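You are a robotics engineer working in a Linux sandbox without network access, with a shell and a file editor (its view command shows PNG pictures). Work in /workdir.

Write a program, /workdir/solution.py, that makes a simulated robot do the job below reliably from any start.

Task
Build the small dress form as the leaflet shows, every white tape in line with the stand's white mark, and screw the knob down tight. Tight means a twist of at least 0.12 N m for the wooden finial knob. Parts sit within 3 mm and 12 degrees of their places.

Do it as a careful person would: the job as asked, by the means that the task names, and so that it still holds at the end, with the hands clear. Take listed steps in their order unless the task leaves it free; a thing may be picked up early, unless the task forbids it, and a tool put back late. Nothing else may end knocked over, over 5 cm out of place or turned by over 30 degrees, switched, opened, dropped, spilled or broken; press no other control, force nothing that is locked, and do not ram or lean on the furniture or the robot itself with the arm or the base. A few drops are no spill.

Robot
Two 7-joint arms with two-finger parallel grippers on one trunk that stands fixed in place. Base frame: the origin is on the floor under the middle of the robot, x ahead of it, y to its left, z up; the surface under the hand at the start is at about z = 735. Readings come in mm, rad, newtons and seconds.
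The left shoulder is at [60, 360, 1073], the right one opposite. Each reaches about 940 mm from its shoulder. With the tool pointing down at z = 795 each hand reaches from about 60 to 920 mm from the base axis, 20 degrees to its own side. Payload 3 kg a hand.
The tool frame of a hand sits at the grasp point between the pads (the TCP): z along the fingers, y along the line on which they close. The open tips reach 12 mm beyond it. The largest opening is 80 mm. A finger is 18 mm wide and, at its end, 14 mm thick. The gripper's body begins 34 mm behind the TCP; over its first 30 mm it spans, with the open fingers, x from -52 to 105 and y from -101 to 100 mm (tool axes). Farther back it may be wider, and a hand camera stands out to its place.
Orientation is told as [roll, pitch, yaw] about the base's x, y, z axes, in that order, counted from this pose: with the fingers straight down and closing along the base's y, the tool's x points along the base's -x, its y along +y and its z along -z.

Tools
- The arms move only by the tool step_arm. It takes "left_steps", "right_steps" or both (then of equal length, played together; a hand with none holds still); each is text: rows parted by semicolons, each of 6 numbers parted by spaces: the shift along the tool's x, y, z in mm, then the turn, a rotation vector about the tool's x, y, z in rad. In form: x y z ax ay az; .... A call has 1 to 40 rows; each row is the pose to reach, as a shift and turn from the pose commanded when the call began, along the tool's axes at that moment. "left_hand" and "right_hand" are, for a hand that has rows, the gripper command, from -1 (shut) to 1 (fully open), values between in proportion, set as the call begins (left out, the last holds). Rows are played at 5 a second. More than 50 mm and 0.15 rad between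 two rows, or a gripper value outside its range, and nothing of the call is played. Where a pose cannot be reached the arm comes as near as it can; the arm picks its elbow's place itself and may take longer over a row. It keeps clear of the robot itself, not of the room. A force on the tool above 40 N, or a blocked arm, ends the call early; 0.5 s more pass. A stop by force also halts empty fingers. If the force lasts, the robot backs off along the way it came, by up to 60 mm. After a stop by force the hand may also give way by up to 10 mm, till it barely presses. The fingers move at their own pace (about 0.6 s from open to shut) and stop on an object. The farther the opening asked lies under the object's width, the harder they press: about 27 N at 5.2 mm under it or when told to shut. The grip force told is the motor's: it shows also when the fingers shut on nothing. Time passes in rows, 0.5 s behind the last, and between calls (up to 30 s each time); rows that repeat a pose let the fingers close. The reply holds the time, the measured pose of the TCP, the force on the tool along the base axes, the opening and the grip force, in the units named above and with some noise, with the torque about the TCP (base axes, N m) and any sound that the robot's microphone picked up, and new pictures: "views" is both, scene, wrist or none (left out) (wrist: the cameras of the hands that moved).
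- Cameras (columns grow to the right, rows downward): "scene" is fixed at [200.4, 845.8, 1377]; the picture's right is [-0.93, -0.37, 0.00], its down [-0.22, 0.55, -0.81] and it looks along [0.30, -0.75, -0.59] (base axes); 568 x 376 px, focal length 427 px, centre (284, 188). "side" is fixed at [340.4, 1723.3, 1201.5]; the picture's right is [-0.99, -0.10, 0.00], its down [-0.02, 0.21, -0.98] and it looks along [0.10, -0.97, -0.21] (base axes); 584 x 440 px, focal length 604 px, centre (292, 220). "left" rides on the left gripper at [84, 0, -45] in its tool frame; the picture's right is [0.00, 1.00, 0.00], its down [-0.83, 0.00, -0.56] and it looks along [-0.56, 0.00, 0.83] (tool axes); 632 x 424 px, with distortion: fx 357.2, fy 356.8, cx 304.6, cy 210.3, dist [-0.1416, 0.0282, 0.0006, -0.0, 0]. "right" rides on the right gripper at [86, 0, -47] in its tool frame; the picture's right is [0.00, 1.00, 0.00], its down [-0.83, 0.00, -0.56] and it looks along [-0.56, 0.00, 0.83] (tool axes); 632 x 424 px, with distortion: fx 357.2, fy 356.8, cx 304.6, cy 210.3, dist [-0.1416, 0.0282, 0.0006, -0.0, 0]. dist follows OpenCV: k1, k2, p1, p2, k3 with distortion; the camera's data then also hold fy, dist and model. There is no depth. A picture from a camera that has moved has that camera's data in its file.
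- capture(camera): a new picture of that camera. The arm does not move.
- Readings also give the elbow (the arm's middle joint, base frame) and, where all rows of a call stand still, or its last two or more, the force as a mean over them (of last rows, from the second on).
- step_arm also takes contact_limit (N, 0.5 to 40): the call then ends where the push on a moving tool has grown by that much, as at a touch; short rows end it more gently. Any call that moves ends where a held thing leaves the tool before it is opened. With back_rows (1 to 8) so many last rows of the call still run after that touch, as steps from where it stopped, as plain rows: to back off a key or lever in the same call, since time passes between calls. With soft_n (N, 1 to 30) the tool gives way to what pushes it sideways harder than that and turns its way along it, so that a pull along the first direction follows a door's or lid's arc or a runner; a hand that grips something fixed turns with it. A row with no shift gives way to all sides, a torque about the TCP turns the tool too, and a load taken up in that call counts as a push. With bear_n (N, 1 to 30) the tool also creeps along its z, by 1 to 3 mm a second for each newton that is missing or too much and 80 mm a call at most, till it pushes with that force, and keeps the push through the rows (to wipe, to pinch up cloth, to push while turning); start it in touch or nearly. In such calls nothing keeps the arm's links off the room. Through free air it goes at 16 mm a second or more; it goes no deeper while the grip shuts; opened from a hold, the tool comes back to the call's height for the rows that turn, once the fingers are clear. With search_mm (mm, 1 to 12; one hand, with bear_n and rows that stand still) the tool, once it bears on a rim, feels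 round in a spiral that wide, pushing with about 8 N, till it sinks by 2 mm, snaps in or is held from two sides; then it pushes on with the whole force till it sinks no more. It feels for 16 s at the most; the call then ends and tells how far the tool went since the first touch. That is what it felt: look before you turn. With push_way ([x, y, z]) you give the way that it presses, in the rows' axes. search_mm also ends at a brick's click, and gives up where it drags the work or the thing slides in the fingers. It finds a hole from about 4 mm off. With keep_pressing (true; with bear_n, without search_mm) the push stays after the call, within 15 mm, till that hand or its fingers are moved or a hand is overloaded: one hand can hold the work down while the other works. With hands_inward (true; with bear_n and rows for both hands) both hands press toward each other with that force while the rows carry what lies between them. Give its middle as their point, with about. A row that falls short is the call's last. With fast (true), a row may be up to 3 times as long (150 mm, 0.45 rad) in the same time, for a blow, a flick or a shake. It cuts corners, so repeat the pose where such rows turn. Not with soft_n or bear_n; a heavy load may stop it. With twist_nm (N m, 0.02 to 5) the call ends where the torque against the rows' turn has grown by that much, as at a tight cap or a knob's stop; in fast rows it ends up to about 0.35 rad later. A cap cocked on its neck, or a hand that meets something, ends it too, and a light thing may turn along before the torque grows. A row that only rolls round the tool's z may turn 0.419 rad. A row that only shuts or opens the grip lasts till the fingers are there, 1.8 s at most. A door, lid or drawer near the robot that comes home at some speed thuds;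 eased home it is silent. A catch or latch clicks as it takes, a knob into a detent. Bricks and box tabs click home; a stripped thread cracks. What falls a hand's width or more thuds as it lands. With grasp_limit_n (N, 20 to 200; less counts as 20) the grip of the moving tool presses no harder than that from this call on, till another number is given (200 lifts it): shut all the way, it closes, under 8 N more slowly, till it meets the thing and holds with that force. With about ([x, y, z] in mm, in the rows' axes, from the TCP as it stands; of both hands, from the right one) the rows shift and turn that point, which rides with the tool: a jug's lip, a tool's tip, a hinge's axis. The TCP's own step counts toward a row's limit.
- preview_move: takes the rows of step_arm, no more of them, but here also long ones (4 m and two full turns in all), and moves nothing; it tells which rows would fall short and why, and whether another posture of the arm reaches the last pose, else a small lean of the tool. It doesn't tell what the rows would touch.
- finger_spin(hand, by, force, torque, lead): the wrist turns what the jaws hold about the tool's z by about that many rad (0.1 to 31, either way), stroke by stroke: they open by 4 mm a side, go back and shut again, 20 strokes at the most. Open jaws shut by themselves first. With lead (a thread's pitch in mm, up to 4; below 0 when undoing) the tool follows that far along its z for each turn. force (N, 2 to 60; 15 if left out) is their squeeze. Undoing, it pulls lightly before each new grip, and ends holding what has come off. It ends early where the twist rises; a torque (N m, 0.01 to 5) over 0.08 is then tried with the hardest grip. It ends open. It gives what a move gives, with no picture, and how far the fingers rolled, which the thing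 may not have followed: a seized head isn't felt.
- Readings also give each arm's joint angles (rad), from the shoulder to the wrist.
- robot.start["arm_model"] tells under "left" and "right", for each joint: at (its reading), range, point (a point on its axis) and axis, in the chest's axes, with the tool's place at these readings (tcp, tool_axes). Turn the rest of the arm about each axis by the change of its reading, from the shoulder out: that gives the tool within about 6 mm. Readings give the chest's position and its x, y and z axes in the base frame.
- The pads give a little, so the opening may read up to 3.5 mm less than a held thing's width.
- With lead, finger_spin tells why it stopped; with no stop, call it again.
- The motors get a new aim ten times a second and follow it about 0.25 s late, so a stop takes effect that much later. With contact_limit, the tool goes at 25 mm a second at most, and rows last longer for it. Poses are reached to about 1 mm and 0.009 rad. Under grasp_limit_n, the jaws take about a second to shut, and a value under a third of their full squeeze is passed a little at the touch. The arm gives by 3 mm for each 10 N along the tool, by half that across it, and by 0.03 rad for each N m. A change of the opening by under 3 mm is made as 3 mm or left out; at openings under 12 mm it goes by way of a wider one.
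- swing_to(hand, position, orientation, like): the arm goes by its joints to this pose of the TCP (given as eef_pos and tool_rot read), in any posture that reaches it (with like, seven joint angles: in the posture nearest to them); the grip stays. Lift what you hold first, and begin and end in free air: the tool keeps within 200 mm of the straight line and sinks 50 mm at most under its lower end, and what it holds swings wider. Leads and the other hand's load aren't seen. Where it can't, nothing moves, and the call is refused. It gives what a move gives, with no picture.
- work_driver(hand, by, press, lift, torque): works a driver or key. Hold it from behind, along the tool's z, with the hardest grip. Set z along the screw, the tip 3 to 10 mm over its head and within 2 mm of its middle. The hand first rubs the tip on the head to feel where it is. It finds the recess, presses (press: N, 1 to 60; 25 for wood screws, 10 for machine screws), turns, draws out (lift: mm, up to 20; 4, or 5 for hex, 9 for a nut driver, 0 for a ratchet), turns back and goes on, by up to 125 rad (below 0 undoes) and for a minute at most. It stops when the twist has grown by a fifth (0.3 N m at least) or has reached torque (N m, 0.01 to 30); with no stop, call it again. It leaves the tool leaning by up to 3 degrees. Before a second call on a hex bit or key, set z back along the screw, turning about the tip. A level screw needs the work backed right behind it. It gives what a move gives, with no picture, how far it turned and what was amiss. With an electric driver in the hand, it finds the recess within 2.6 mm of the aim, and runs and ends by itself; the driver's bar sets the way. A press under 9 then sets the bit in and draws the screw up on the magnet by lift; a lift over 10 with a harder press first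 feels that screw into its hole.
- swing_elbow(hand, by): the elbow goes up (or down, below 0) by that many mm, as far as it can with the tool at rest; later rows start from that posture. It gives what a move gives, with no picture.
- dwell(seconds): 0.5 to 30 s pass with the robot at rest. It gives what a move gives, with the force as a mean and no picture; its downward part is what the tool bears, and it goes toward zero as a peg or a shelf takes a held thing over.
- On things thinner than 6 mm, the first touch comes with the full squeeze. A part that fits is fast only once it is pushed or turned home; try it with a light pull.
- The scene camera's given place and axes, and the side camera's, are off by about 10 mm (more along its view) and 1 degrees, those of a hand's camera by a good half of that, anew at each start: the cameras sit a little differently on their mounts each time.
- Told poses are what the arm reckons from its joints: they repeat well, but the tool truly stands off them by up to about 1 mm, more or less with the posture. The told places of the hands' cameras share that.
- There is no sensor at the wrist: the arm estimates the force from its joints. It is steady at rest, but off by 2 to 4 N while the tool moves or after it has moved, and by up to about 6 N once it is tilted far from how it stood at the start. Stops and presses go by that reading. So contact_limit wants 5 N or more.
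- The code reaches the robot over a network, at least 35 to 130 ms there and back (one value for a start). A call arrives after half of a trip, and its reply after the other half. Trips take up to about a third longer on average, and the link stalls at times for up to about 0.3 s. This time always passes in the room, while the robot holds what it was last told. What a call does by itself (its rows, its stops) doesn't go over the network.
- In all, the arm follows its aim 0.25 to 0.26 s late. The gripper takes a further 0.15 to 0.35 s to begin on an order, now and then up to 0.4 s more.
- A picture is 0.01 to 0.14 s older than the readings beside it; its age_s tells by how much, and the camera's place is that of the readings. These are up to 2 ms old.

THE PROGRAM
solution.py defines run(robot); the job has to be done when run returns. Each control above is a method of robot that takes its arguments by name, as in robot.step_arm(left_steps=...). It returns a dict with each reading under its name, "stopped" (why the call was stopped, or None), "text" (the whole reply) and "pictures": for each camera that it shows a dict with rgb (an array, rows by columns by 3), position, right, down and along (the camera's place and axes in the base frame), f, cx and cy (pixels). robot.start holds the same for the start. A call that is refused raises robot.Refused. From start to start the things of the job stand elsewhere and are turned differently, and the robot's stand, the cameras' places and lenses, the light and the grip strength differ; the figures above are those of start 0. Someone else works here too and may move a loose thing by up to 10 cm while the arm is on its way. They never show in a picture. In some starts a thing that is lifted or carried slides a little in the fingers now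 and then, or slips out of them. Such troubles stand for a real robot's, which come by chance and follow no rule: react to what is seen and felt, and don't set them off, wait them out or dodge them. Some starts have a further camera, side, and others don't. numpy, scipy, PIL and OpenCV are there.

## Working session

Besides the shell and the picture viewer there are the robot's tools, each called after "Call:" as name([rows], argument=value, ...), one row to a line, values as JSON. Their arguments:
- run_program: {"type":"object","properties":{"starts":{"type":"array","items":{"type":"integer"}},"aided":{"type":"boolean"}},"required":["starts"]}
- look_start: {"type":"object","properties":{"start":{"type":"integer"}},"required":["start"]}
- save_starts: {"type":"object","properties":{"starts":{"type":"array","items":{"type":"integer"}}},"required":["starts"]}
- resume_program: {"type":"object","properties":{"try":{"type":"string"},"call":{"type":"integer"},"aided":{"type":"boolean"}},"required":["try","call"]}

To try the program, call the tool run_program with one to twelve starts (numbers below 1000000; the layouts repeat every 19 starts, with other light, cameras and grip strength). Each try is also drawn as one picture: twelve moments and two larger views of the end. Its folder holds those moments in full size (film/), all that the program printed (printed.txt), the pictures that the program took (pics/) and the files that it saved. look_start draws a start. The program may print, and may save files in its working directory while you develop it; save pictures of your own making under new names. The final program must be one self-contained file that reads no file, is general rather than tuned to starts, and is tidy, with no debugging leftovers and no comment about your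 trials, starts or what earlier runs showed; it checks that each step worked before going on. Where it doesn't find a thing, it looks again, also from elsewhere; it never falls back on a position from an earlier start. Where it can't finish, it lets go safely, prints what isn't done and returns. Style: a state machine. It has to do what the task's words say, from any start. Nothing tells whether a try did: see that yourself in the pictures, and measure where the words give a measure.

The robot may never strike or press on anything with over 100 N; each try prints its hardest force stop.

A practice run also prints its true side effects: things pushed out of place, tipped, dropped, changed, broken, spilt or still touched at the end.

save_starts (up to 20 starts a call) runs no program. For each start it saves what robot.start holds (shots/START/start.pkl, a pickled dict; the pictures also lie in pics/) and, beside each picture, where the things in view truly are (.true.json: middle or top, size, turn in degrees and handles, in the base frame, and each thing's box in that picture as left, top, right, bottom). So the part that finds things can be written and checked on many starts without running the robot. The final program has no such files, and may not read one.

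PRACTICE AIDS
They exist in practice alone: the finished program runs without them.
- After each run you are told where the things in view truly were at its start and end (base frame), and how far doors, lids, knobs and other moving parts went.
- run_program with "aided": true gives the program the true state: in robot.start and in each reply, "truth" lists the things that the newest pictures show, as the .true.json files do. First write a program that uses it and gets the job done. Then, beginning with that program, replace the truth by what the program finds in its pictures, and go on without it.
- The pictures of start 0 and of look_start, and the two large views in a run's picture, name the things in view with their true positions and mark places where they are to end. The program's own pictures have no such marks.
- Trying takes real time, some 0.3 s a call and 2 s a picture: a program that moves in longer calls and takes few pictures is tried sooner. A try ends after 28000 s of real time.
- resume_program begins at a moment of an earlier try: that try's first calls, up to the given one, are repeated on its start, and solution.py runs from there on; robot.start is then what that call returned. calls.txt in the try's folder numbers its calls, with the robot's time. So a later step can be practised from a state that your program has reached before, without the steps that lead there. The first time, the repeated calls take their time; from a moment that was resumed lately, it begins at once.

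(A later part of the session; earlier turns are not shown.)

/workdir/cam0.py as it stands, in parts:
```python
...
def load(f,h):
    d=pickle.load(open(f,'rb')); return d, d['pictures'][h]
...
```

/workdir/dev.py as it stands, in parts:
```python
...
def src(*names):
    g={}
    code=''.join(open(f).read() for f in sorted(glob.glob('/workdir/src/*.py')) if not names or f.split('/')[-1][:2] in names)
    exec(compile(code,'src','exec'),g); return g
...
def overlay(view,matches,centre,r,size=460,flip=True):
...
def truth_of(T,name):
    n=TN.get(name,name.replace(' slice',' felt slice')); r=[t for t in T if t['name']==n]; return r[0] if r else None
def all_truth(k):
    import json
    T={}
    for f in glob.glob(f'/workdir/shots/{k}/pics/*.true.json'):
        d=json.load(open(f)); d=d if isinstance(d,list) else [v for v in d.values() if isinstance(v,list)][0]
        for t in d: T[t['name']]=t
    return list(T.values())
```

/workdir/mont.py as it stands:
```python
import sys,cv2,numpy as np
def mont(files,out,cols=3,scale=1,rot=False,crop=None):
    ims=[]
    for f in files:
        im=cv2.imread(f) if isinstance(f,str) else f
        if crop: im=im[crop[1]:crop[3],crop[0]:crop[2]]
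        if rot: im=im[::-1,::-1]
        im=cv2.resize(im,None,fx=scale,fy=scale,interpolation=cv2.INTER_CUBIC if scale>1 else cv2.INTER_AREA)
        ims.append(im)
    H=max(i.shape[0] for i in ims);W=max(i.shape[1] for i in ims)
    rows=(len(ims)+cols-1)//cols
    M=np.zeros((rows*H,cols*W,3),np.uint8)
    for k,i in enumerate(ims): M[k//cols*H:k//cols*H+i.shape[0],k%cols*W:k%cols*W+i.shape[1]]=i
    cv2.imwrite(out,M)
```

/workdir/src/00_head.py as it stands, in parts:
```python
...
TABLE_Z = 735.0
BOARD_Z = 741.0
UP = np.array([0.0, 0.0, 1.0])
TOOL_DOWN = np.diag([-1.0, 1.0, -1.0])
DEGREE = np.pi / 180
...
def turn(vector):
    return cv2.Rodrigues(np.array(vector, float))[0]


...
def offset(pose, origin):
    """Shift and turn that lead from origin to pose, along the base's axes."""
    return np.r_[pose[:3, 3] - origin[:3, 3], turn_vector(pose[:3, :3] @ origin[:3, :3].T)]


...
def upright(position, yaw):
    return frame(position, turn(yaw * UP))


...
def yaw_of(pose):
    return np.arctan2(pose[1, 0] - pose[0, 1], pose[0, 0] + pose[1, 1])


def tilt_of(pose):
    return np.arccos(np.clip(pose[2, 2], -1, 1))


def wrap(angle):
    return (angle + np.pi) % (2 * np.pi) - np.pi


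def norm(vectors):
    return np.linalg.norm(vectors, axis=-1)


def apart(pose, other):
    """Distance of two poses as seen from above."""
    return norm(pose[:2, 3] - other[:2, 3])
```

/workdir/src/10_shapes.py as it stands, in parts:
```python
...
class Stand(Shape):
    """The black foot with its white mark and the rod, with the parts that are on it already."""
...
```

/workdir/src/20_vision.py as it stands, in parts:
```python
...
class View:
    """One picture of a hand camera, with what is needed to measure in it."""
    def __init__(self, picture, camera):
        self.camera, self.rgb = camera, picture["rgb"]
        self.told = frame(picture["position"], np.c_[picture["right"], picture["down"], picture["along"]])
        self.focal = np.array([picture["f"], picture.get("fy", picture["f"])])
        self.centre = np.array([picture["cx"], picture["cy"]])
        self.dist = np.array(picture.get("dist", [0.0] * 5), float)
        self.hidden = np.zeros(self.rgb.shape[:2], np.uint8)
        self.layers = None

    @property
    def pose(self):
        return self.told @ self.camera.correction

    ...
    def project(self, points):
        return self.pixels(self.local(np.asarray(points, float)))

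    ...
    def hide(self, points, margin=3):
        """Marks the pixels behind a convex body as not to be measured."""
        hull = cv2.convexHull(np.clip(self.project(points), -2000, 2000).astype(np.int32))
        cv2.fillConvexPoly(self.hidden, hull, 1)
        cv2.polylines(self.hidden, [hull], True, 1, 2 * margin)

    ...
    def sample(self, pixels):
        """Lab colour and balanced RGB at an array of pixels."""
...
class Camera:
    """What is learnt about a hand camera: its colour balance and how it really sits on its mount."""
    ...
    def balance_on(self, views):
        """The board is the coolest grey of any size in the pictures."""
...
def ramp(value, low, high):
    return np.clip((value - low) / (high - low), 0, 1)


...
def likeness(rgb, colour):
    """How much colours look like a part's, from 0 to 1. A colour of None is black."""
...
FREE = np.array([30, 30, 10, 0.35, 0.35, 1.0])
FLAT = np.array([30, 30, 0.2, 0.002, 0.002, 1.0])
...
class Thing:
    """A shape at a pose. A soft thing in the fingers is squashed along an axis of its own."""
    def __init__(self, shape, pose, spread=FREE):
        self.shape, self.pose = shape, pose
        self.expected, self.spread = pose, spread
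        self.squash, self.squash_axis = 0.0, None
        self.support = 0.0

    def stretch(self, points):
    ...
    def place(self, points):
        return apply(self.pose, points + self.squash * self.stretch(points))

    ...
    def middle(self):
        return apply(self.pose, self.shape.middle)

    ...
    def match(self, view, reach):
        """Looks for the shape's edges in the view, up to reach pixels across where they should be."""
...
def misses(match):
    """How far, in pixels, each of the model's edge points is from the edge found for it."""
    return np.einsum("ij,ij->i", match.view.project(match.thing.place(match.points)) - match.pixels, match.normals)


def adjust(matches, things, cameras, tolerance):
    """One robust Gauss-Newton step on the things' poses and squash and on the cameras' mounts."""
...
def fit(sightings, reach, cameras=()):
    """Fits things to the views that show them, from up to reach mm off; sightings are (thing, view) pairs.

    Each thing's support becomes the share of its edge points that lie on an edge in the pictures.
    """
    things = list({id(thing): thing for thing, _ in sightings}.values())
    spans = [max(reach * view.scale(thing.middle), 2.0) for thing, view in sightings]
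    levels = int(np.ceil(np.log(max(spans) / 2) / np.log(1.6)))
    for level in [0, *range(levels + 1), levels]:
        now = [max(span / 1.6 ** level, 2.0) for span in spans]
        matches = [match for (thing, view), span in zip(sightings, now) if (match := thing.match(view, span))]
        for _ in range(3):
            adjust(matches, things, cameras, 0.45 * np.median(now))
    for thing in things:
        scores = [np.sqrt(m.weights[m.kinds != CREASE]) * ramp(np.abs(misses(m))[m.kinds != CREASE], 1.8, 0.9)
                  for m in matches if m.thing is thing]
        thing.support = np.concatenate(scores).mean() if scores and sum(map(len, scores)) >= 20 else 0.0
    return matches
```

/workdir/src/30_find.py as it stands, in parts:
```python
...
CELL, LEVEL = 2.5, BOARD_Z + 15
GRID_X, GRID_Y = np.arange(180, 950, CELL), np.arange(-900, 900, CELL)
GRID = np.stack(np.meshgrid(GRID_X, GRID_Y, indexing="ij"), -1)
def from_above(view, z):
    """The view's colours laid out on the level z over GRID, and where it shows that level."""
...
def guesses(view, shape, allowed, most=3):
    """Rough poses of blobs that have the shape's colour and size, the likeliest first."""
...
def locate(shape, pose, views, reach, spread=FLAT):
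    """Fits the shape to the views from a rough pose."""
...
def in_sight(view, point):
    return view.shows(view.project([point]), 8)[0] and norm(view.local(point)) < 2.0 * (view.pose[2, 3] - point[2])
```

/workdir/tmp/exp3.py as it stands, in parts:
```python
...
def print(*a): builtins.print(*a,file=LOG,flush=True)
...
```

```bash
cd /workdir; grep time tmp/o.txt; cat >> src/30_find.py <<'E'
def find_board(views):
    """Pose of the middle of the grey board, with its length along y."""
    grey, count = np.zeros((2, *GRID.shape[:2]), np.float32)
    for view in views:
        rgb, seen = from_above(view, BOARD_Z)
        rgb = cv2.blur(rgb, (3, 3)) + 1
        grey += seen * ramp(np.abs(np.log(rgb[..., 0] / rgb[..., 2]) - 0.01), 0.11, 0.04) * (rgb[..., 1] > 40)
        count += seen
    grey /= np.maximum(count, 1)
    best = None
    for yaw in np.arange(-12, 13, 1.0) * DEGREE:
        steps = CELL * np.arange(-110, 111), CELL * np.arange(-205, 206)
        local = np.abs(np.stack(np.meshgrid(*steps, indexing="ij"), -1) @ turn(yaw * UP)[:2, :2])
        outside = (local - BOARD_SIZE / 2).max(-1)
        kernel = np.where(outside < 0, np.where(outside > -25, 1.0, 0.2), -1.0 * (outside < 25))
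        score = cv2.filter2D(grey, -1, kernel.astype(np.float32), borderType=cv2.BORDER_CONSTANT)
        peak = np.unravel_index(score.argmax(), score.shape)
        if best is None or score[peak] > best[0]:
            best = score[peak], upright([*GRID[peak], BOARD_Z], yaw)
    return best[1]


def beyond(board, xy):
    """How far points are outside the board's edge; negative on the board."""
    return (np.abs((np.asarray(xy) - board[:2, 3]) @ board[:2, :2]) - BOARD_SIZE / 2).max(-1)


def find_leaflet(views, board, things):
    """Points on the leaflet, which leans back from the front of the print that is seen behind the board."""
    local = (GRID - board[:2, 3]) @ board[:2, :2]
    behind = (local[..., 0] > BOARD_SIZE[0] / 2 + 12) & (np.abs(local[..., 1]) < BOARD_SIZE[1] / 2 + 40)
    for thing in things:
        behind &= norm(GRID - thing.middle[:2]) > thing.shape.size[0] / 2 + 25
    ink = np.zeros(GRID.shape[:2], bool)
    for view in views:
        rgb, seen = from_above(view, TABLE_Z)
        image = np.clip(rgb, 0, 255).astype(np.uint8)
        darker = (1 - (image + 1.0) / (cv2.medianBlur(image, 21) + 1.0)).max(-1) > 0.25
        ink |= darker & behind & (cv2.erode(seen.astype(np.uint8), np.ones((5, 5), np.uint8)) > 0)
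    count, labels = cv2.connectedComponents(cv2.dilate(ink.astype(np.uint8), np.ones((17, 17), np.uint8)))
    sizes = np.bincount(labels[ink], minlength=count)
    if sizes.max() < 150:
        return np.empty((0, 3))
    cells = np.argwhere(ink & (labels == sizes.argmax()))[:, ::-1].astype(np.int32)
    sheet = cv2.fillConvexPoly(np.zeros(ink.shape, np.uint8), cv2.convexHull(cells), 1)
    sheet = cv2.dilate(sheet, np.ones((7, 13), np.uint8))
    front = [(GRID_X[sheet[:, j].argmax()], GRID_Y[j]) for j in np.flatnonzero(sheet.any(0))[::5]]
    return np.array([[x + 0.45 * rise, y, TABLE_Z + rise] for x, y in front for rise in range(0, 281, 14)])


def colour_share(thing, view):
    """How much of the thing's face has its colour."""
    skin = thing.shape.skin[-1 if thing.shape.flat_top else len(thing.shape.skin) // 2, ::3]
    pixels = view.project(thing.place(skin * [0.75, 0.75, 1]))
    return likeness(view.sample(pixels)[1], thing.shape.colour).mean()


def merit(thing, views):
    """How well a fitted thing agrees with the views, from 0 to 1."""
    return thing.support * min(1.0, 0.3 + np.mean([colour_share(thing, view) for view in views]))


def sightings_in(view, shapes, allowed):
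    """Every likely place of each shape in one view."""
    view.level = from_above(view, LEVEL)
    found = [locate(shape, pose, [view], 10) for shape in shapes for pose in guesses(view, shape, allowed)]
    return [thing for thing in found if merit(thing, [view]) > 0.4]


def agree(sightings):
    """For each shape the sightings of the place that the views speak for most; no two share a place."""
    groups = []
    for view, thing in sightings:
        group = [(other_view, other) for other_view, other in sightings
                 if other.shape is thing.shape and apart(other.pose, thing.pose) < 30]
        views = {seen_in for seen_in, _ in sightings if in_sight(seen_in, thing.middle)} | {view}
        total = sum(merit(other, [other_view]) ** 3 for other_view, other in group)
        groups.append((total / (len(views) + 0.5), merit(thing, [view]), thing, group))
    chosen = {}
    for _, _, thing, group in sorted(groups, key=lambda entry: entry[:2], reverse=True):
        if thing.shape not in chosen and all(apart(thing.pose, other.pose) > 22 for other, _ in chosen.values()):
            chosen[thing.shape] = thing, group
    return chosen


def lies_flat(pose):
    return tilt_of(pose) < 4 * DEGREE and abs(pose[2, 3] - BOARD_Z) < 2.5


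def calibrate(chosen, cameras):
    """Finds the cameras' mounts together with the places of the things they saw."""
    things, matches, pairs = [], [], []
    for best, group in chosen.values():
        thing = Thing(best.shape, best.pose, FLAT)
        things.append(thing)
        for view, other in group:
            if abs(wrap(yaw_of(other.pose) - yaw_of(best.pose))) < 15 * DEGREE:
                matches += [match._replace(thing=thing) for match in other.matches]
                pairs.append((thing, view))
    for tolerance in (20, 12, 7, 4, 2, 1, 1):
        adjust(matches, things, cameras, tolerance)
    for thing in things:
        if thing.shape in ORDER[:-1]:
            trial = Thing(thing.shape, thing.pose)
            fit([(trial, view) for other, view in pairs if other is thing], 4)
            if not lies_flat(trial.pose) and trial.support > 0.5:
                thing.pose, thing.spread = trial.pose, FREE
    fit(pairs, 2, cameras)
    return {thing.shape: thing for thing in things}


E
python - <<'E'
s=open('/workdir/src/20_vision.py').read()
s=s.replace("        self.support = 0.0\n","        self.support, self.matches = 0.0, []\n")
s=s.replace("""        scores = [np.sqrt(m.weights[m.kinds != CREASE]) * ramp(np.abs(misses(m))[m.kinds != CREASE], 1.8, 0.9)
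                  for m in matches if m.thing is thing]
        thing.support = np.concatenate(scores).mean() if scores and sum(map(len, scores)) >= 20 else 0.0
    return matches
""","""        thing.matches = [match for match in matches if match.thing is thing]
        scores = [(np.sqrt(m.weights) * ramp(np.abs(misses(m)), 1.8, 0.9))[m.kinds != CREASE] for m in thing.matches]
        thing.support = np.concatenate(scores).mean() if sum(map(len, scores)) >= 20 else 0.0
""")
s=s.replace("        self.layers = None\n\n    @property","        self.layers = self.level = None\n\n    @property")
open('/workdir/src/20_vision.py','w').write(s)
s=open('/workdir/src/00_head.py').read()
s=s.replace("BOARD_Z = 741.0\n","BOARD_Z = 741.0\nBOARD_SIZE = np.array([360.0, 880.0])\n")
open('/workdir/src/00_head.py','w').write(s)
E
cat > tmp/t_survey.py <<'E'
import sys,time; sys.path.insert(0,'.')
from dev import *
globals().update(src('00','10','20','30'))
ims=[]; out={}
for k in map(int,sys.argv[1:]):
    T=all_truth(k); t0=time.time(); cams={}; V={}; RV={}
    for h in('left','right'):
        cam=cams[h]=Camera(); ld=lambda n: View(pickle.load(open(f'runs/005_start{k}/{h}_{n}.pkl','rb'))['pictures'][h],cam)
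        V[h]=[ld(f's{i}') for i in range(4)]; RV[h]=[ld(f'r{i}') for i in range(3)]; cam.balance_on(V[h])
        for v in V[h]+RV[h]: v.hidden[325:]=1
    SV=V['left']+V['right']; board=find_board(SV); tb=truth_of(T,'dress form project board')
    allowed=beyond(board,GRID)<70; ST=Stand()
    S=[(v,t) for v in SV+RV['left']+RV['right'] for t in sightings_in(v,[ST,*ORDER],allowed)]
    ch=agree(S); t1=time.time(); things=calibrate(ch,list(cams.values())); t2=time.time()
    print(k,'board',(board[:2,3]-tb['centre'][:2]).round(),round(yaw_of(board)/DEGREE-tb['yaw']-90),'t',round(t1-t0),round(t2-t1),*[(offset(c.correction,np.eye(4))*[1,1,1,57.3,57.3,57.3]).round(2) for c in cams.values()])
    line=[]
    for sh in [ST,*ORDER]:
        t=truth_of(T,sh.name)
        if sh not in things: line.append('MISSING '+sh.name); continue
        th=things[sh]; e=th.middle[:2]-t['centre'][:2]; ye=wrap(yaw_of(th.pose)-np.radians(t['yaw']))/DEGREE if sh.tape is not None else 0
        if norm(e)>1.3 or abs(ye)>1.5 or t['tilt'] or tilt_of(th.pose)>.02 or sh is ST or th.support<.75: line.append(f"{sh.name} e{e.round(1)} y{ye:.1f} tilt {tilt_of(th.pose)/DEGREE:.0f}/{t['tilt']} s{th.support:.2f} n{len(ch[sh][1])}")
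    print('   ',' | '.join(line))
    for v in SV: v.hide(np.r_[things[ST].hull,things[ST].place(np.array([[0,0,256.]]))],4)
    L=find_leaflet(SV,board,things.values()); tl=truth_of(T,'dress form leaflet')
    a=np.radians(tl['yaw']); loc=(L[L[:,2]==735][:,:2]-tl['centre'][:2])@np.array([[np.cos(a),-np.sin(a)],[np.sin(a),np.cos(a)]]) if len(L) else np.zeros((1,2))
    print('    leaflet along',loc[:,0].min().round(),loc[:,0].max().round(),'front',np.percentile(loc[:,1],[0,25,50,75,100]).round(),tl['size'])
    out[k]={h:(c.correction,c.balance) for h,c in cams.items()}
    ims+= [overlay(v,things[ST].matches,v.project(things[ST].place(np.array([0,0,150.]))),165,470) for v in RV['left'][:2]+RV['right'][1:]]
pickle.dump(out,open('tmp/cal.pkl','wb'))
mont(ims[:12],'tmp/m.png',cols=4)
E
python tmp/t_survey.py 0 1 2 3 4 5 6 7 8 9
```

```text
time 9.085521459579468
0 board [3. 0.] 0 t 15 1 [ -3.45  -7.58 -16.9   -0.34  -0.15   0.31] [-0.17 -2.36 -2.34 -0.13 -0.07 -0.02]
    stand e[-0.6 -1.7] y-0.3 tilt 0/0 s0.66 n12 | purple slice e[-1.3 -1.4] y0.7 tilt 0/0 s0.90 n8 | teal slice e[-0.3 -1.5] y0.5 tilt 0/0 s0.82 n6 | yellow slice e[-1.3 -0.9] y-0.1 tilt 0/0 s0.91 n5 | orange slice e[-0.8 -1.7] y0.4 tilt 0/0 s0.93 n8 | red slice e[-0.9 -1.9] y-0.5 tilt 0/0 s0.97 n5 | pink slice e[-0.8 -1.3] y0.0 tilt 0/0 s0.88 n11 | neck e[-0.2 -1.7] y0.0 tilt 0/0 s0.97 n9 | knob e[-0.7 -1.1] y0.0 tilt 0/0 s0.86 n9
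    leaflet along -234.0 254.0 front [-114. -113. -112. -111.  -17.] [420.0, 193.0, 265.0]
1 board [-8.  2.] 1 t 14 1 [ 0.62  4.48 11.16 -0.16  0.17 -0.2 ] [-0.39  0.99  1.71 -0.53  0.15 -0.04]
    stand e[0.2 0. ] y-0.5 tilt 0/0 s0.71 n7 | yellow slice e[ 0.6 -0.1] y-0.5 tilt 12/11 s0.95 n5
    leaflet along -302.0 233.0 front [-114. -113. -112. -103.   89.] [420.0, 193.0, 265.0]
2 board [ 0. -8.] -1 t 14 1 [-1.4  -2.54 -6.16 -0.22  0.5  -0.02] [ 4.49  5.56 14.88  0.78 -0.34  0.03]
    stand e[-0.2  0.4] y-0.1 tilt 0/0 s0.64 n11 | neck e[-0.6  0. ] y0.0 tilt 25/28 s0.72 n1
    leaflet along -267.0 231.0 front [-113. -112. -110. -108.  -29.] [420.0, 193.0, 265.0]
3 board [ 2. -1.] 1 t 13 1 [  4.09   7.53 -13.66  -0.33   0.02   0.48] [ 2.17 -4.93 -6.76  0.31 -0.31  0.6 ]
    stand e[ 0.2 -0.1] y0.6 tilt 0/0 s0.76 n12 | column e[ 0.5 -1.4] y0.0 tilt 0/0 s0.98 n5 | red slice e[ 0.2 -1.4] y-0.5 tilt 0/0 s0.97 n6 | neck e[ 0.3 -0.6] y0.0 tilt 5/0 s0.73 n6 | neck cap e[-0.4  0.3] y0.0 tilt 5/0 s1.00 n5
    leaflet along -331.0 357.0 front [-142. -132. -117.  -53.  101.] [420.0, 193.0, 265.0]
4 board [-2. -5.] 1 t 14 1 [ 2.85  2.35 -4.37 -0.02  0.04  0.36] [ 2.84 -1.76  5.3   0.09  0.17 -0.24]
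    stand e[0.4 0.9] y-0.2 tilt 0/0 s0.77 n10 | purple slice e[0.9 1. ] y0.1 tilt 0/0 s0.93 n9 | blue slice e[0.2 1.7] y0.4 tilt 0/0 s0.98 n7 | teal slice e[0.5 1.4] y-0.4 tilt 0/0 s0.97 n7 | green slice e[1.  1.1] y0.7 tilt 0/0 s0.98 n11 | yellow slice e[-0.5  1.3] y-0.1 tilt 8/8 s0.97 n6 | neck e[-0.4  1.1] y0.0 tilt 23/25 s0.92 n3 | knob e[0.4 1.5] y0.0 tilt 0/0 s0.98 n9
    leaflet along -340.0 295.0 front [-139. -132. -122. -112.   42.] [420.0, 193.0, 265.0]
5 board [-5. -7.] -1 t 13 1 [ 0.21 -1.38  4.38 -0.26  0.   -0.03] [ 2.73  1.67  8.75 -0.08  0.11  0.18]
    stand e[-0.9 -0.7] y1.0 tilt 0/0 s0.76 n11 | pink slice e[-0.9  0.1] y0.7 tilt 2/0 s0.95 n6 | neck cap e[-1.   0.9] y0.0 tilt 0/0 s0.92 n4
    leaflet along -328.0 258.0 front [-111. -109. -109. -104.   80.] [420.0, 193.0, 265.0]
6 board [-3. -7.] -1 t 15 1 [ 0.85 -0.1  -2.62 -0.41  0.17 -0.08] [ 6.6   0.85 -3.58 -0.52  0.18 -0.46]
    stand e[ 0.7 -0.6] y-0.1 tilt 0/0 s0.74 n11 | purple slice e[ 0.2 -1.4] y0.0 tilt 0/0 s0.94 n6 | blue slice e[ 0.6 -1.6] y-0.4 tilt 0/0 s0.96 n9 | green slice e[ 0.9 -1.3] y0.6 tilt 0/0 s0.97 n10 | yellow slice e[-0.  -0.8] y-1.6 tilt 8/9 s0.94 n4
    leaflet along -316.0 241.0 front [-121. -116. -112. -105.   31.] [420.0, 193.0, 265.0]
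7 board [-10.  -2.] -1 t 14 2 [-1.45  1.49 -3.09 -0.5  -0.29  0.12] [-0.23  6.29  0.73 -0.33  0.34  0.19]
    stand e[1.  1.8] y-0.6 tilt 0/0 s0.70 n11 | column e[1.5 1.8] y0.0 tilt 0/0 s0.95 n7 | purple slice e[1.1 1.9] y0.5 tilt 0/0 s0.94 n9 | blue slice e[0.5 1.4] y-0.4 tilt 0/0 s0.99 n9 | green slice e[1.2 1.1] y-1.3 tilt 0/0 s0.97 n9 | yellow slice e[0.4 1.8] y0.0 tilt 0/0 s0.97 n9 | red slice e[0.9 1.2] y-0.1 tilt 0/0 s0.88 n6 | pink slice e[0.8 1. ] y-0.1 tilt 0/0 s0.99 n7 | neck e[0.9 1.5] y0.0 tilt 0/0 s0.93 n8 | neck cap e[0.7 1.9] y0.0 tilt 0/0 s0.91 n7Traceback (most recent call last):
  File "/workdir/tmp/t_survey.py", line 25, in <module>
    a=np.radians(tl['yaw']); loc=(L[L[:,2]==735][:,:2]-tl['centre'][:2])@np.array([[np.cos(a),-np.sin(a)],[np.sin(a),np.cos(a)]]) if len(L) else np.zeros((1,2))
                 ~~^^^^^^^
TypeError: 'NoneType' object is not subscriptable
```

```bash
cd /workdir; sed -i "s/^    a=np.radians(tl\['yaw'\]); loc=/    tl=tl or dict(yaw=-90,centre=[0,0],size=0); a=np.radians(tl['yaw']); loc=/" tmp/t_survey.py; python tmp/t_survey.py 7 8 9 0 1 2 3 4 5 6 | head -9 | cut -c1-330
```

```text
7 board [-10.  -2.] -1 t 15 2 [-1.45  1.49 -3.09 -0.5  -0.29  0.12] [-0.23  6.29  0.73 -0.33  0.34  0.19]
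    stand e[1.  1.8] y-0.6 tilt 0/0 s0.70 n11 | column e[1.5 1.8] y0.0 tilt 0/0 s0.95 n7 | purple slice e[1.1 1.9] y0.5 tilt 0/0 s0.94 n9 | blue slice e[0.5 1.4] y-0.4 tilt 0/0 s0.99 n9 | green slice e[1.2 1.1] y-1.3 tilt 0/0 s0.97 n9 | yellow slice e[0.4 1.8] y0.0 tilt 0/0 s0.97 n9 | red slice e[0.9 1.2] y-0.1 tilt 0/0 s0.88 n6
    leaflet along -232.0 -32.0 front [815. 815. 820. 835. 855.] 0
8 board [-1.  8.] 1 t 14 1 [ -3.36   7.69 -10.26   0.18  -0.68  -0.29] [-2.91  1.55 -8.7   0.15 -0.4   0.14]
    stand e[ 0.9 -1.6] y0.2 tilt 0/0 s0.74 n11 | column e[ 0.9 -1.6] y0.0 tilt 0/0 s0.96 n6 | blue slice e[ 1.1 -1.4] y-0.5 tilt 0/0 s0.96 n9 | teal slice e[ 0.9 -1. ] y-0.3 tilt 0/0 s0.81 n6 | green slice e[ 1.1 -1.2] y-0.4 tilt 0/0 s0.90 n10 | yellow slice e[-0.4 -1.3] y0.2 tilt 0/0 s0.94 n6 | orange slice e[ 1.4 -1.3] y0.7 ti
    leaflet along -381.0 345.0 front [-169. -166. -162.  -68.   53.] [420.0, 193.0, 265.0]
9 board [-5.  2.] -1 t 13 1 [-6.3  -2.34  6.95  0.26  0.04 -0.17] [-2.12  4.8   9.51 -0.1  -0.08  0.53]
    stand e[ 3.4 -2.8] y-3.7 tilt 0/0 s0.46 n9
    leaflet along -336.0 277.0 front [-121. -118. -113. -105.   92.] [420.0, 193.0, 265.0]
```

View /workdir/tmp/m.png

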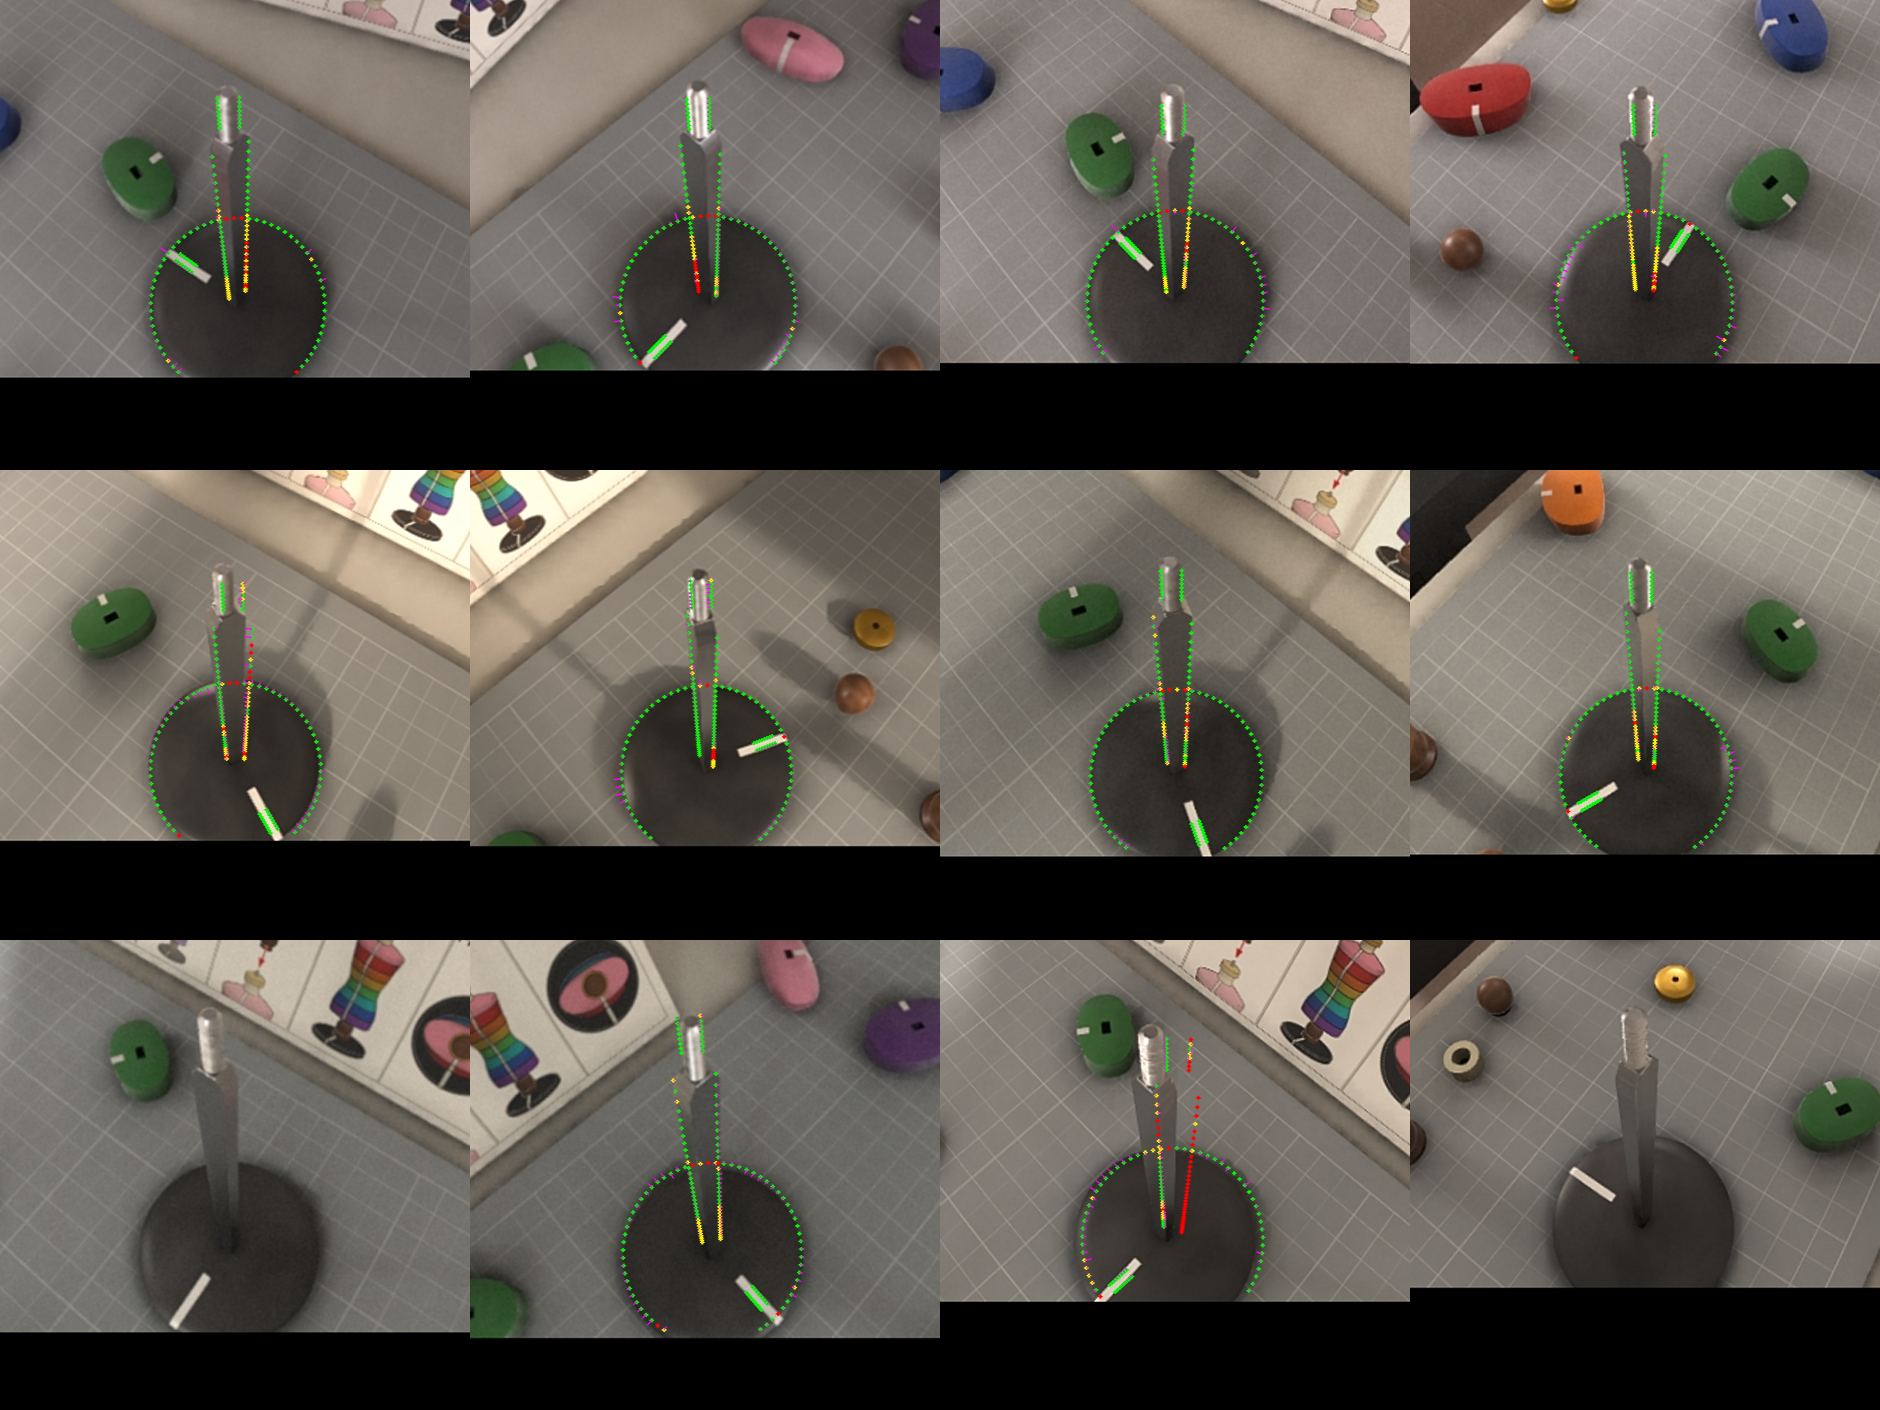

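```bash
cd /workdir; ls; ls src tmp runs; wc -l src/*; cat src/00_head.py src/10_shapes.py
```

```text
cam0.py
dev.py
gridcal.py
kin0.py
lib0.py
mont.py
pics
runs
shots
solution.py
src
start0
tmp
runs:
002_start0
003_start0
004_start0
005_start0
005_start1
005_start2
005_start3
005_start4
005_start5
005_start6
005_start7
005_start8
005_start9
006_start0
007_start0
008_start0
009_start0
010_start0
011_start0
012_start0

src:
00_head.py
10_shapes.py
20_vision.py
30_find.py

tmp:
a.png
b.png
c.png
cal.pkl
collect_survey.py
colstat.py
exp1.py
exp2.py
exp3.py
fitshape.py
gridposes.pkl
holes.py
m.png
m1.png
m_left_0.png
m_left_18.png
m_left_9.png
m_right_0.png
m_right_18.png
m_right_9.png
m_scene_0.png
m_scene_18.png
m_scene_9.png
mosaic.py
o.txt
t_guess.py
t_survey.py
v1.py
v2.py
v3.py
   91 src/00_head.py
  128 src/10_shapes.py
  250 src/20_vision.py
  201 src/30_find.py
  670 total
"""Builds the small dress form: threads the parts on the stand's rod and screws the knob down.

Lengths are in mm, angles in rad, poses are 4 x 4 matrices in the robot's base frame.
"""
import itertools
from collections import Counter, namedtuple
from enum import Enum, auto

import cv2
import numpy as np
from scipy.spatial.transform import Rotation

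TABLE_Z = 735.0
BOARD_Z = 741.0
BOARD_SIZE = np.array([360.0, 880.0])
UP = np.array([0.0, 0.0, 1.0])
TOOL_DOWN = np.diag([-1.0, 1.0, -1.0])
DEGREE = np.pi / 180


# ---------------------------------------------------------------- geometry

def turn(vector):
    return cv2.Rodrigues(np.array(vector, float))[0]


def frame(position=(0, 0, 0), axes=np.eye(3)):
    pose = np.eye(4)
    pose[:3, :3], pose[:3, 3] = axes, position
    return pose


def inverse(pose):
    return frame(-pose[:3, 3] @ pose[:3, :3], pose[:3, :3].T)


def apply(pose, points):
    return np.asarray(points, float) @ pose[:3, :3].T + pose[:3, 3]


def turn_vector(axes):
    return Rotation.from_matrix(axes).as_rotvec()


def offset(pose, origin):
    """Shift and turn that lead from origin to pose, along the base's axes."""
    return np.r_[pose[:3, 3] - origin[:3, 3], turn_vector(pose[:3, :3] @ origin[:3, :3].T)]


def nudged(pose, step):
    """The pose after a shift and a turn about its own origin, along the base's axes."""
    return frame(pose[:3, 3] + step[:3], turn(step[3:6]) @ pose[:3, :3])


def shifted(pose, shift):
    return frame(pose[:3, 3] + shift, pose[:3, :3])


def at_height(pose, z):
    return shifted(pose, (z - pose[2, 3]) * UP)


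def upright(position, yaw):
    return frame(position, turn(yaw * UP))


def tool_pose(position, yaw=0.0, pitch=0.0, roll=0.0):
    return frame(position, Rotation.from_euler("xyz", [roll, pitch, yaw]).as_matrix() @ TOOL_DOWN)


def yaw_of(pose):
    return np.arctan2(pose[1, 0] - pose[0, 1], pose[0, 0] + pose[1, 1])


def tilt_of(pose):
    return np.arccos(np.clip(pose[2, 2], -1, 1))


def wrap(angle):
    return (angle + np.pi) % (2 * np.pi) - np.pi


def norm(vectors):
    return np.linalg.norm(vectors, axis=-1)


def apart(pose, other):
    """Distance of two poses as seen from above."""
    return norm(pose[:2, 3] - other[:2, 3])


# ---------------------------------------------------------------- the kit

OUTLINE, CREASE, PLAIN, DARK, LIGHT = range(5)
AROUND = np.linspace(0, 2 * np.pi, 48, endpoint=False)


def ring(height, half_length, front=None, back=None, power=2.4):
    """A level circle or superellipse round the z axis; the front is toward -y."""
    if front is None:
        front, back, power = half_length, half_length, 2.0
    c, s = np.cos(AROUND), np.sin(AROUND)
    x = half_length * np.sign(c) * np.abs(c) ** (2 / power)
    y = np.where(s < 0, -front, back) * np.abs(s) ** (2 / power)
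    return np.c_[x, y, np.full(len(x), height)]


def oblong(height, half_x, y0, y1, count=5):
    """Points along the sides of a level rectangle, anticlockwise, and the ways along them."""
    corners = np.array([[-half_x, y0, height], [half_x, y0, height], [half_x, y1, height], [-half_x, y1, height]])
    ways = np.roll(corners, -1, 0) - corners
    points = corners[:, None] + np.linspace(0.25, 0.75, count)[:, None] * ways[:, None]
    return points.reshape(-1, 3), np.repeat(ways / norm(ways)[:, None], count, 0)


def loop(points):
    """A closed line's points and the ways along it."""
    ways = np.roll(points, -1, 0) - np.roll(points, 1, 0)
    return points, ways / norm(ways)[:, None]


class Shape:
    """A body lofted through rings. Its origin is at the foot of its axis, which is that of its hole."""

    def __init__(self, name, colour, rings, bore=None, taped=False, soft=False, flat_top=True):
        self.name, self.colour, self.taped, self.soft, self.flat_top = name, colour, taped, soft, flat_top
        self.skin = np.array([ring(*row) for row in rings])
        self.points = self.skin.reshape(-1, 3)
        low, high = self.points.min(0), self.points.max(0)
        self.size, self.middle, self.height = high - low, (high + low) / 2, high[2]
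        self.tape = None
        if taped:
            self.bore = oblong(self.height, 5.3, -3.3, 3.3)
            self.tape = np.array([0.0, self.skin[-1, :, 1].min() + 4.2, self.height])
        else:
            self.bore = loop(ring(self.height, bore)[::2]) if bore else None

    def edges(self, eye, project):
        """Points of the edges that a camera at eye sees: point, way along the edge, kind."""
        pixels = project(self.points).astype(np.float32)
        hull = cv2.convexHull(pixels, clockwise=True, returnPoints=False).ravel()
        ahead = np.roll(hull, -1)
        lengths = norm(pixels[ahead] - pixels[hull])
        ends = np.cumsum(lengths)
        along = (np.arange(72) + 0.5) / 72 * ends[-1]
        side = np.searchsorted(ends, along)
        a, b = hull[side], ahead[side]
        ways = self.points[b] - self.points[a]
        points = self.points[b] - ways * ((ends[side] - along) / lengths[side])[:, None]
        solid = np.abs(a // len(AROUND) - b // len(AROUND)) <= 1
        found = [(points[solid], ways[solid], OUTLINE)]
        if eye[2] > self.height + 8:
            if self.flat_top:
                rim, ways = loop(self.skin[-1])
                facing = np.einsum("ij,ij->i", np.cross(ways, UP), eye - rim) > 0.35 * (eye[2] - self.height)
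                found.append((rim[facing], ways[facing], CREASE))
            if self.bore:
                found.append((*self.bore, DARK))
        return found


# Half length, front and back of the torso every 10 mm from the hips up; a slice is 20 mm of it.
TORSO = [(41.8, 24.0, 27.8), (43.0, 25.8, 29.4), (42.5, 25.6, 28.6), (41.5, 25.3, 28.0), (38.4, 23.2, 25.6),
         (35.5, 21.6, 23.0), (31.4, 21.3, 20.5), (30.5, 20.7, 19.6), (30.6, 21.0, 19.6), (33.4, 25.0, 20.4),
         (35.7, 27.5, 20.8), (37.3, 30.8, 21.3), (39.0, 31.4, 21.7), (41.2, 28.2, 21.5), (43.6, 24.6, 21.5)]
SHOULDERS = [(0, *TORSO[-1]), (6, 45.7, 23.5, 21.6), (11, 45.6, 21.7, 21.0, 2.33), (16, 36.7, 17.5, 18.7, 2.13),
             (22, 17.0, 13.5, 14.0, 2.0)]

# A colour is its hue and the spread of it in degrees, then the least and the greatest saturation.
WOOD = (21, 9, 0.25, 0.6)
FELTS = {"purple": (280, 25, 0.1, 1), "blue": (226, 20, 0.1, 1), "teal": (181, 22, 0.1, 1), "green": (116, 30, 0.1, 1),
         "yellow": (45, 8, 0.35, 1), "orange": (24, 8, 0.4, 1), "red": (2, 7, 0.25, 1)}
COLUMN = Shape("column", WOOD, [(0, 17), (4, 17), (22, 15.5), (35, 17), (40, 17)], bore=6.8)
SLICES = [Shape(name + " slice", colour, [(10 * k, *TORSO[2 * i + k]) for k in range(3)], taped=True, soft=True)
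          for i, (name, colour) in enumerate(FELTS.items())]
PINK = Shape("pink slice", (347, 9, 0.15, 0.55), SHOULDERS, taped=True, soft=True, flat_top=False)
NECK = Shape("neck", (39, 14, 0.11, 0.4), [(0, 13), (16, 13)], bore=6.5, soft=True)
CAP = Shape("neck cap", (39, 10, 0.35, 1), [(0, 16), (7, 16), (9.5, 13), (11, 8)], bore=2.8, flat_top=False)
KNOB = Shape("knob", WOOD, [(0, 8.5), (3, 8.5), (5, 7), (7, 9), (10, 11.3), (14, 12.9), (18, 13.4), (22, 13.2),
                            (26, 11), (29, 7.5), (31, 2)], flat_top=False)

# The leaflet's order, and the height of each part's foot over the foot of the stand.
ORDER = [COLUMN, *SLICES, PINK, NECK, CAP, KNOB]
SEAT = dict(zip(ORDER, np.cumsum([18] + [shape.height for shape in ORDER[:-1]])))
BAR_TOP, ROD_TOP = 228.0, 256.0
TIP_Z = BOARD_Z + ROD_TOP


class Stand(Shape):
    """The black foot with its white mark and the rod, with the parts that are on it already."""

    BAR, STUD = np.array([4.7, 2.8, 0.0]), 2.5

    def __init__(self, stacked=()):
        super().__init__("stand", None, [(0, 56), (8, 56), (12, 52), (18, 17)], flat_top=False)
        self.load = [shape.points + SEAT[shape] * UP for shape in stacked]
        self.bare_from = max([self.height] + [points[:, 2].max() for points in self.load])
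        self.tape = np.array([0.0, -42.0, 13.0])

    def edges(self, eye, project):
        points, ways, _ = super().edges(eye, project)[0]
        mark, mark_ways = oblong(self.tape[2], 2.5, -54, -28, 8)
        sides = mark_ways[:, 1] != 0
        found = [(points, ways, DARK), (mark[sides], mark_ways[sides], LIGHT)]
        if self.load:
            cover = cv2.convexHull(project(np.concatenate(self.load)).astype(np.float32))
            clear = [np.array([cv2.pointPolygonTest(cover, tuple(pixel), True) < -3 for pixel in project(group[0])])
                     for group in found]
            found = [(points[seen], ways[seen], kind) for (points, ways, kind), seen in zip(found, clear)]
        across = np.cross(UP, eye) / max(norm(eye[:2]), 1e-6)
        corner = np.sign(across) * self.BAR
        bar, stud = np.arange(BAR_TOP - 2, self.bare_from + 8, -6.0), np.arange(ROD_TOP - 4, 236, -2.0)
        if norm(eye[:2]) > 30:
            for side in (-1, 1):
                for heights, edge in ((bar, corner), (stud[stud > self.bare_from + 2], self.STUD * across)):
                    found.append((side * edge + np.outer(heights, UP), np.tile(UP, (len(heights), 1)), PLAIN))
        return found
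```

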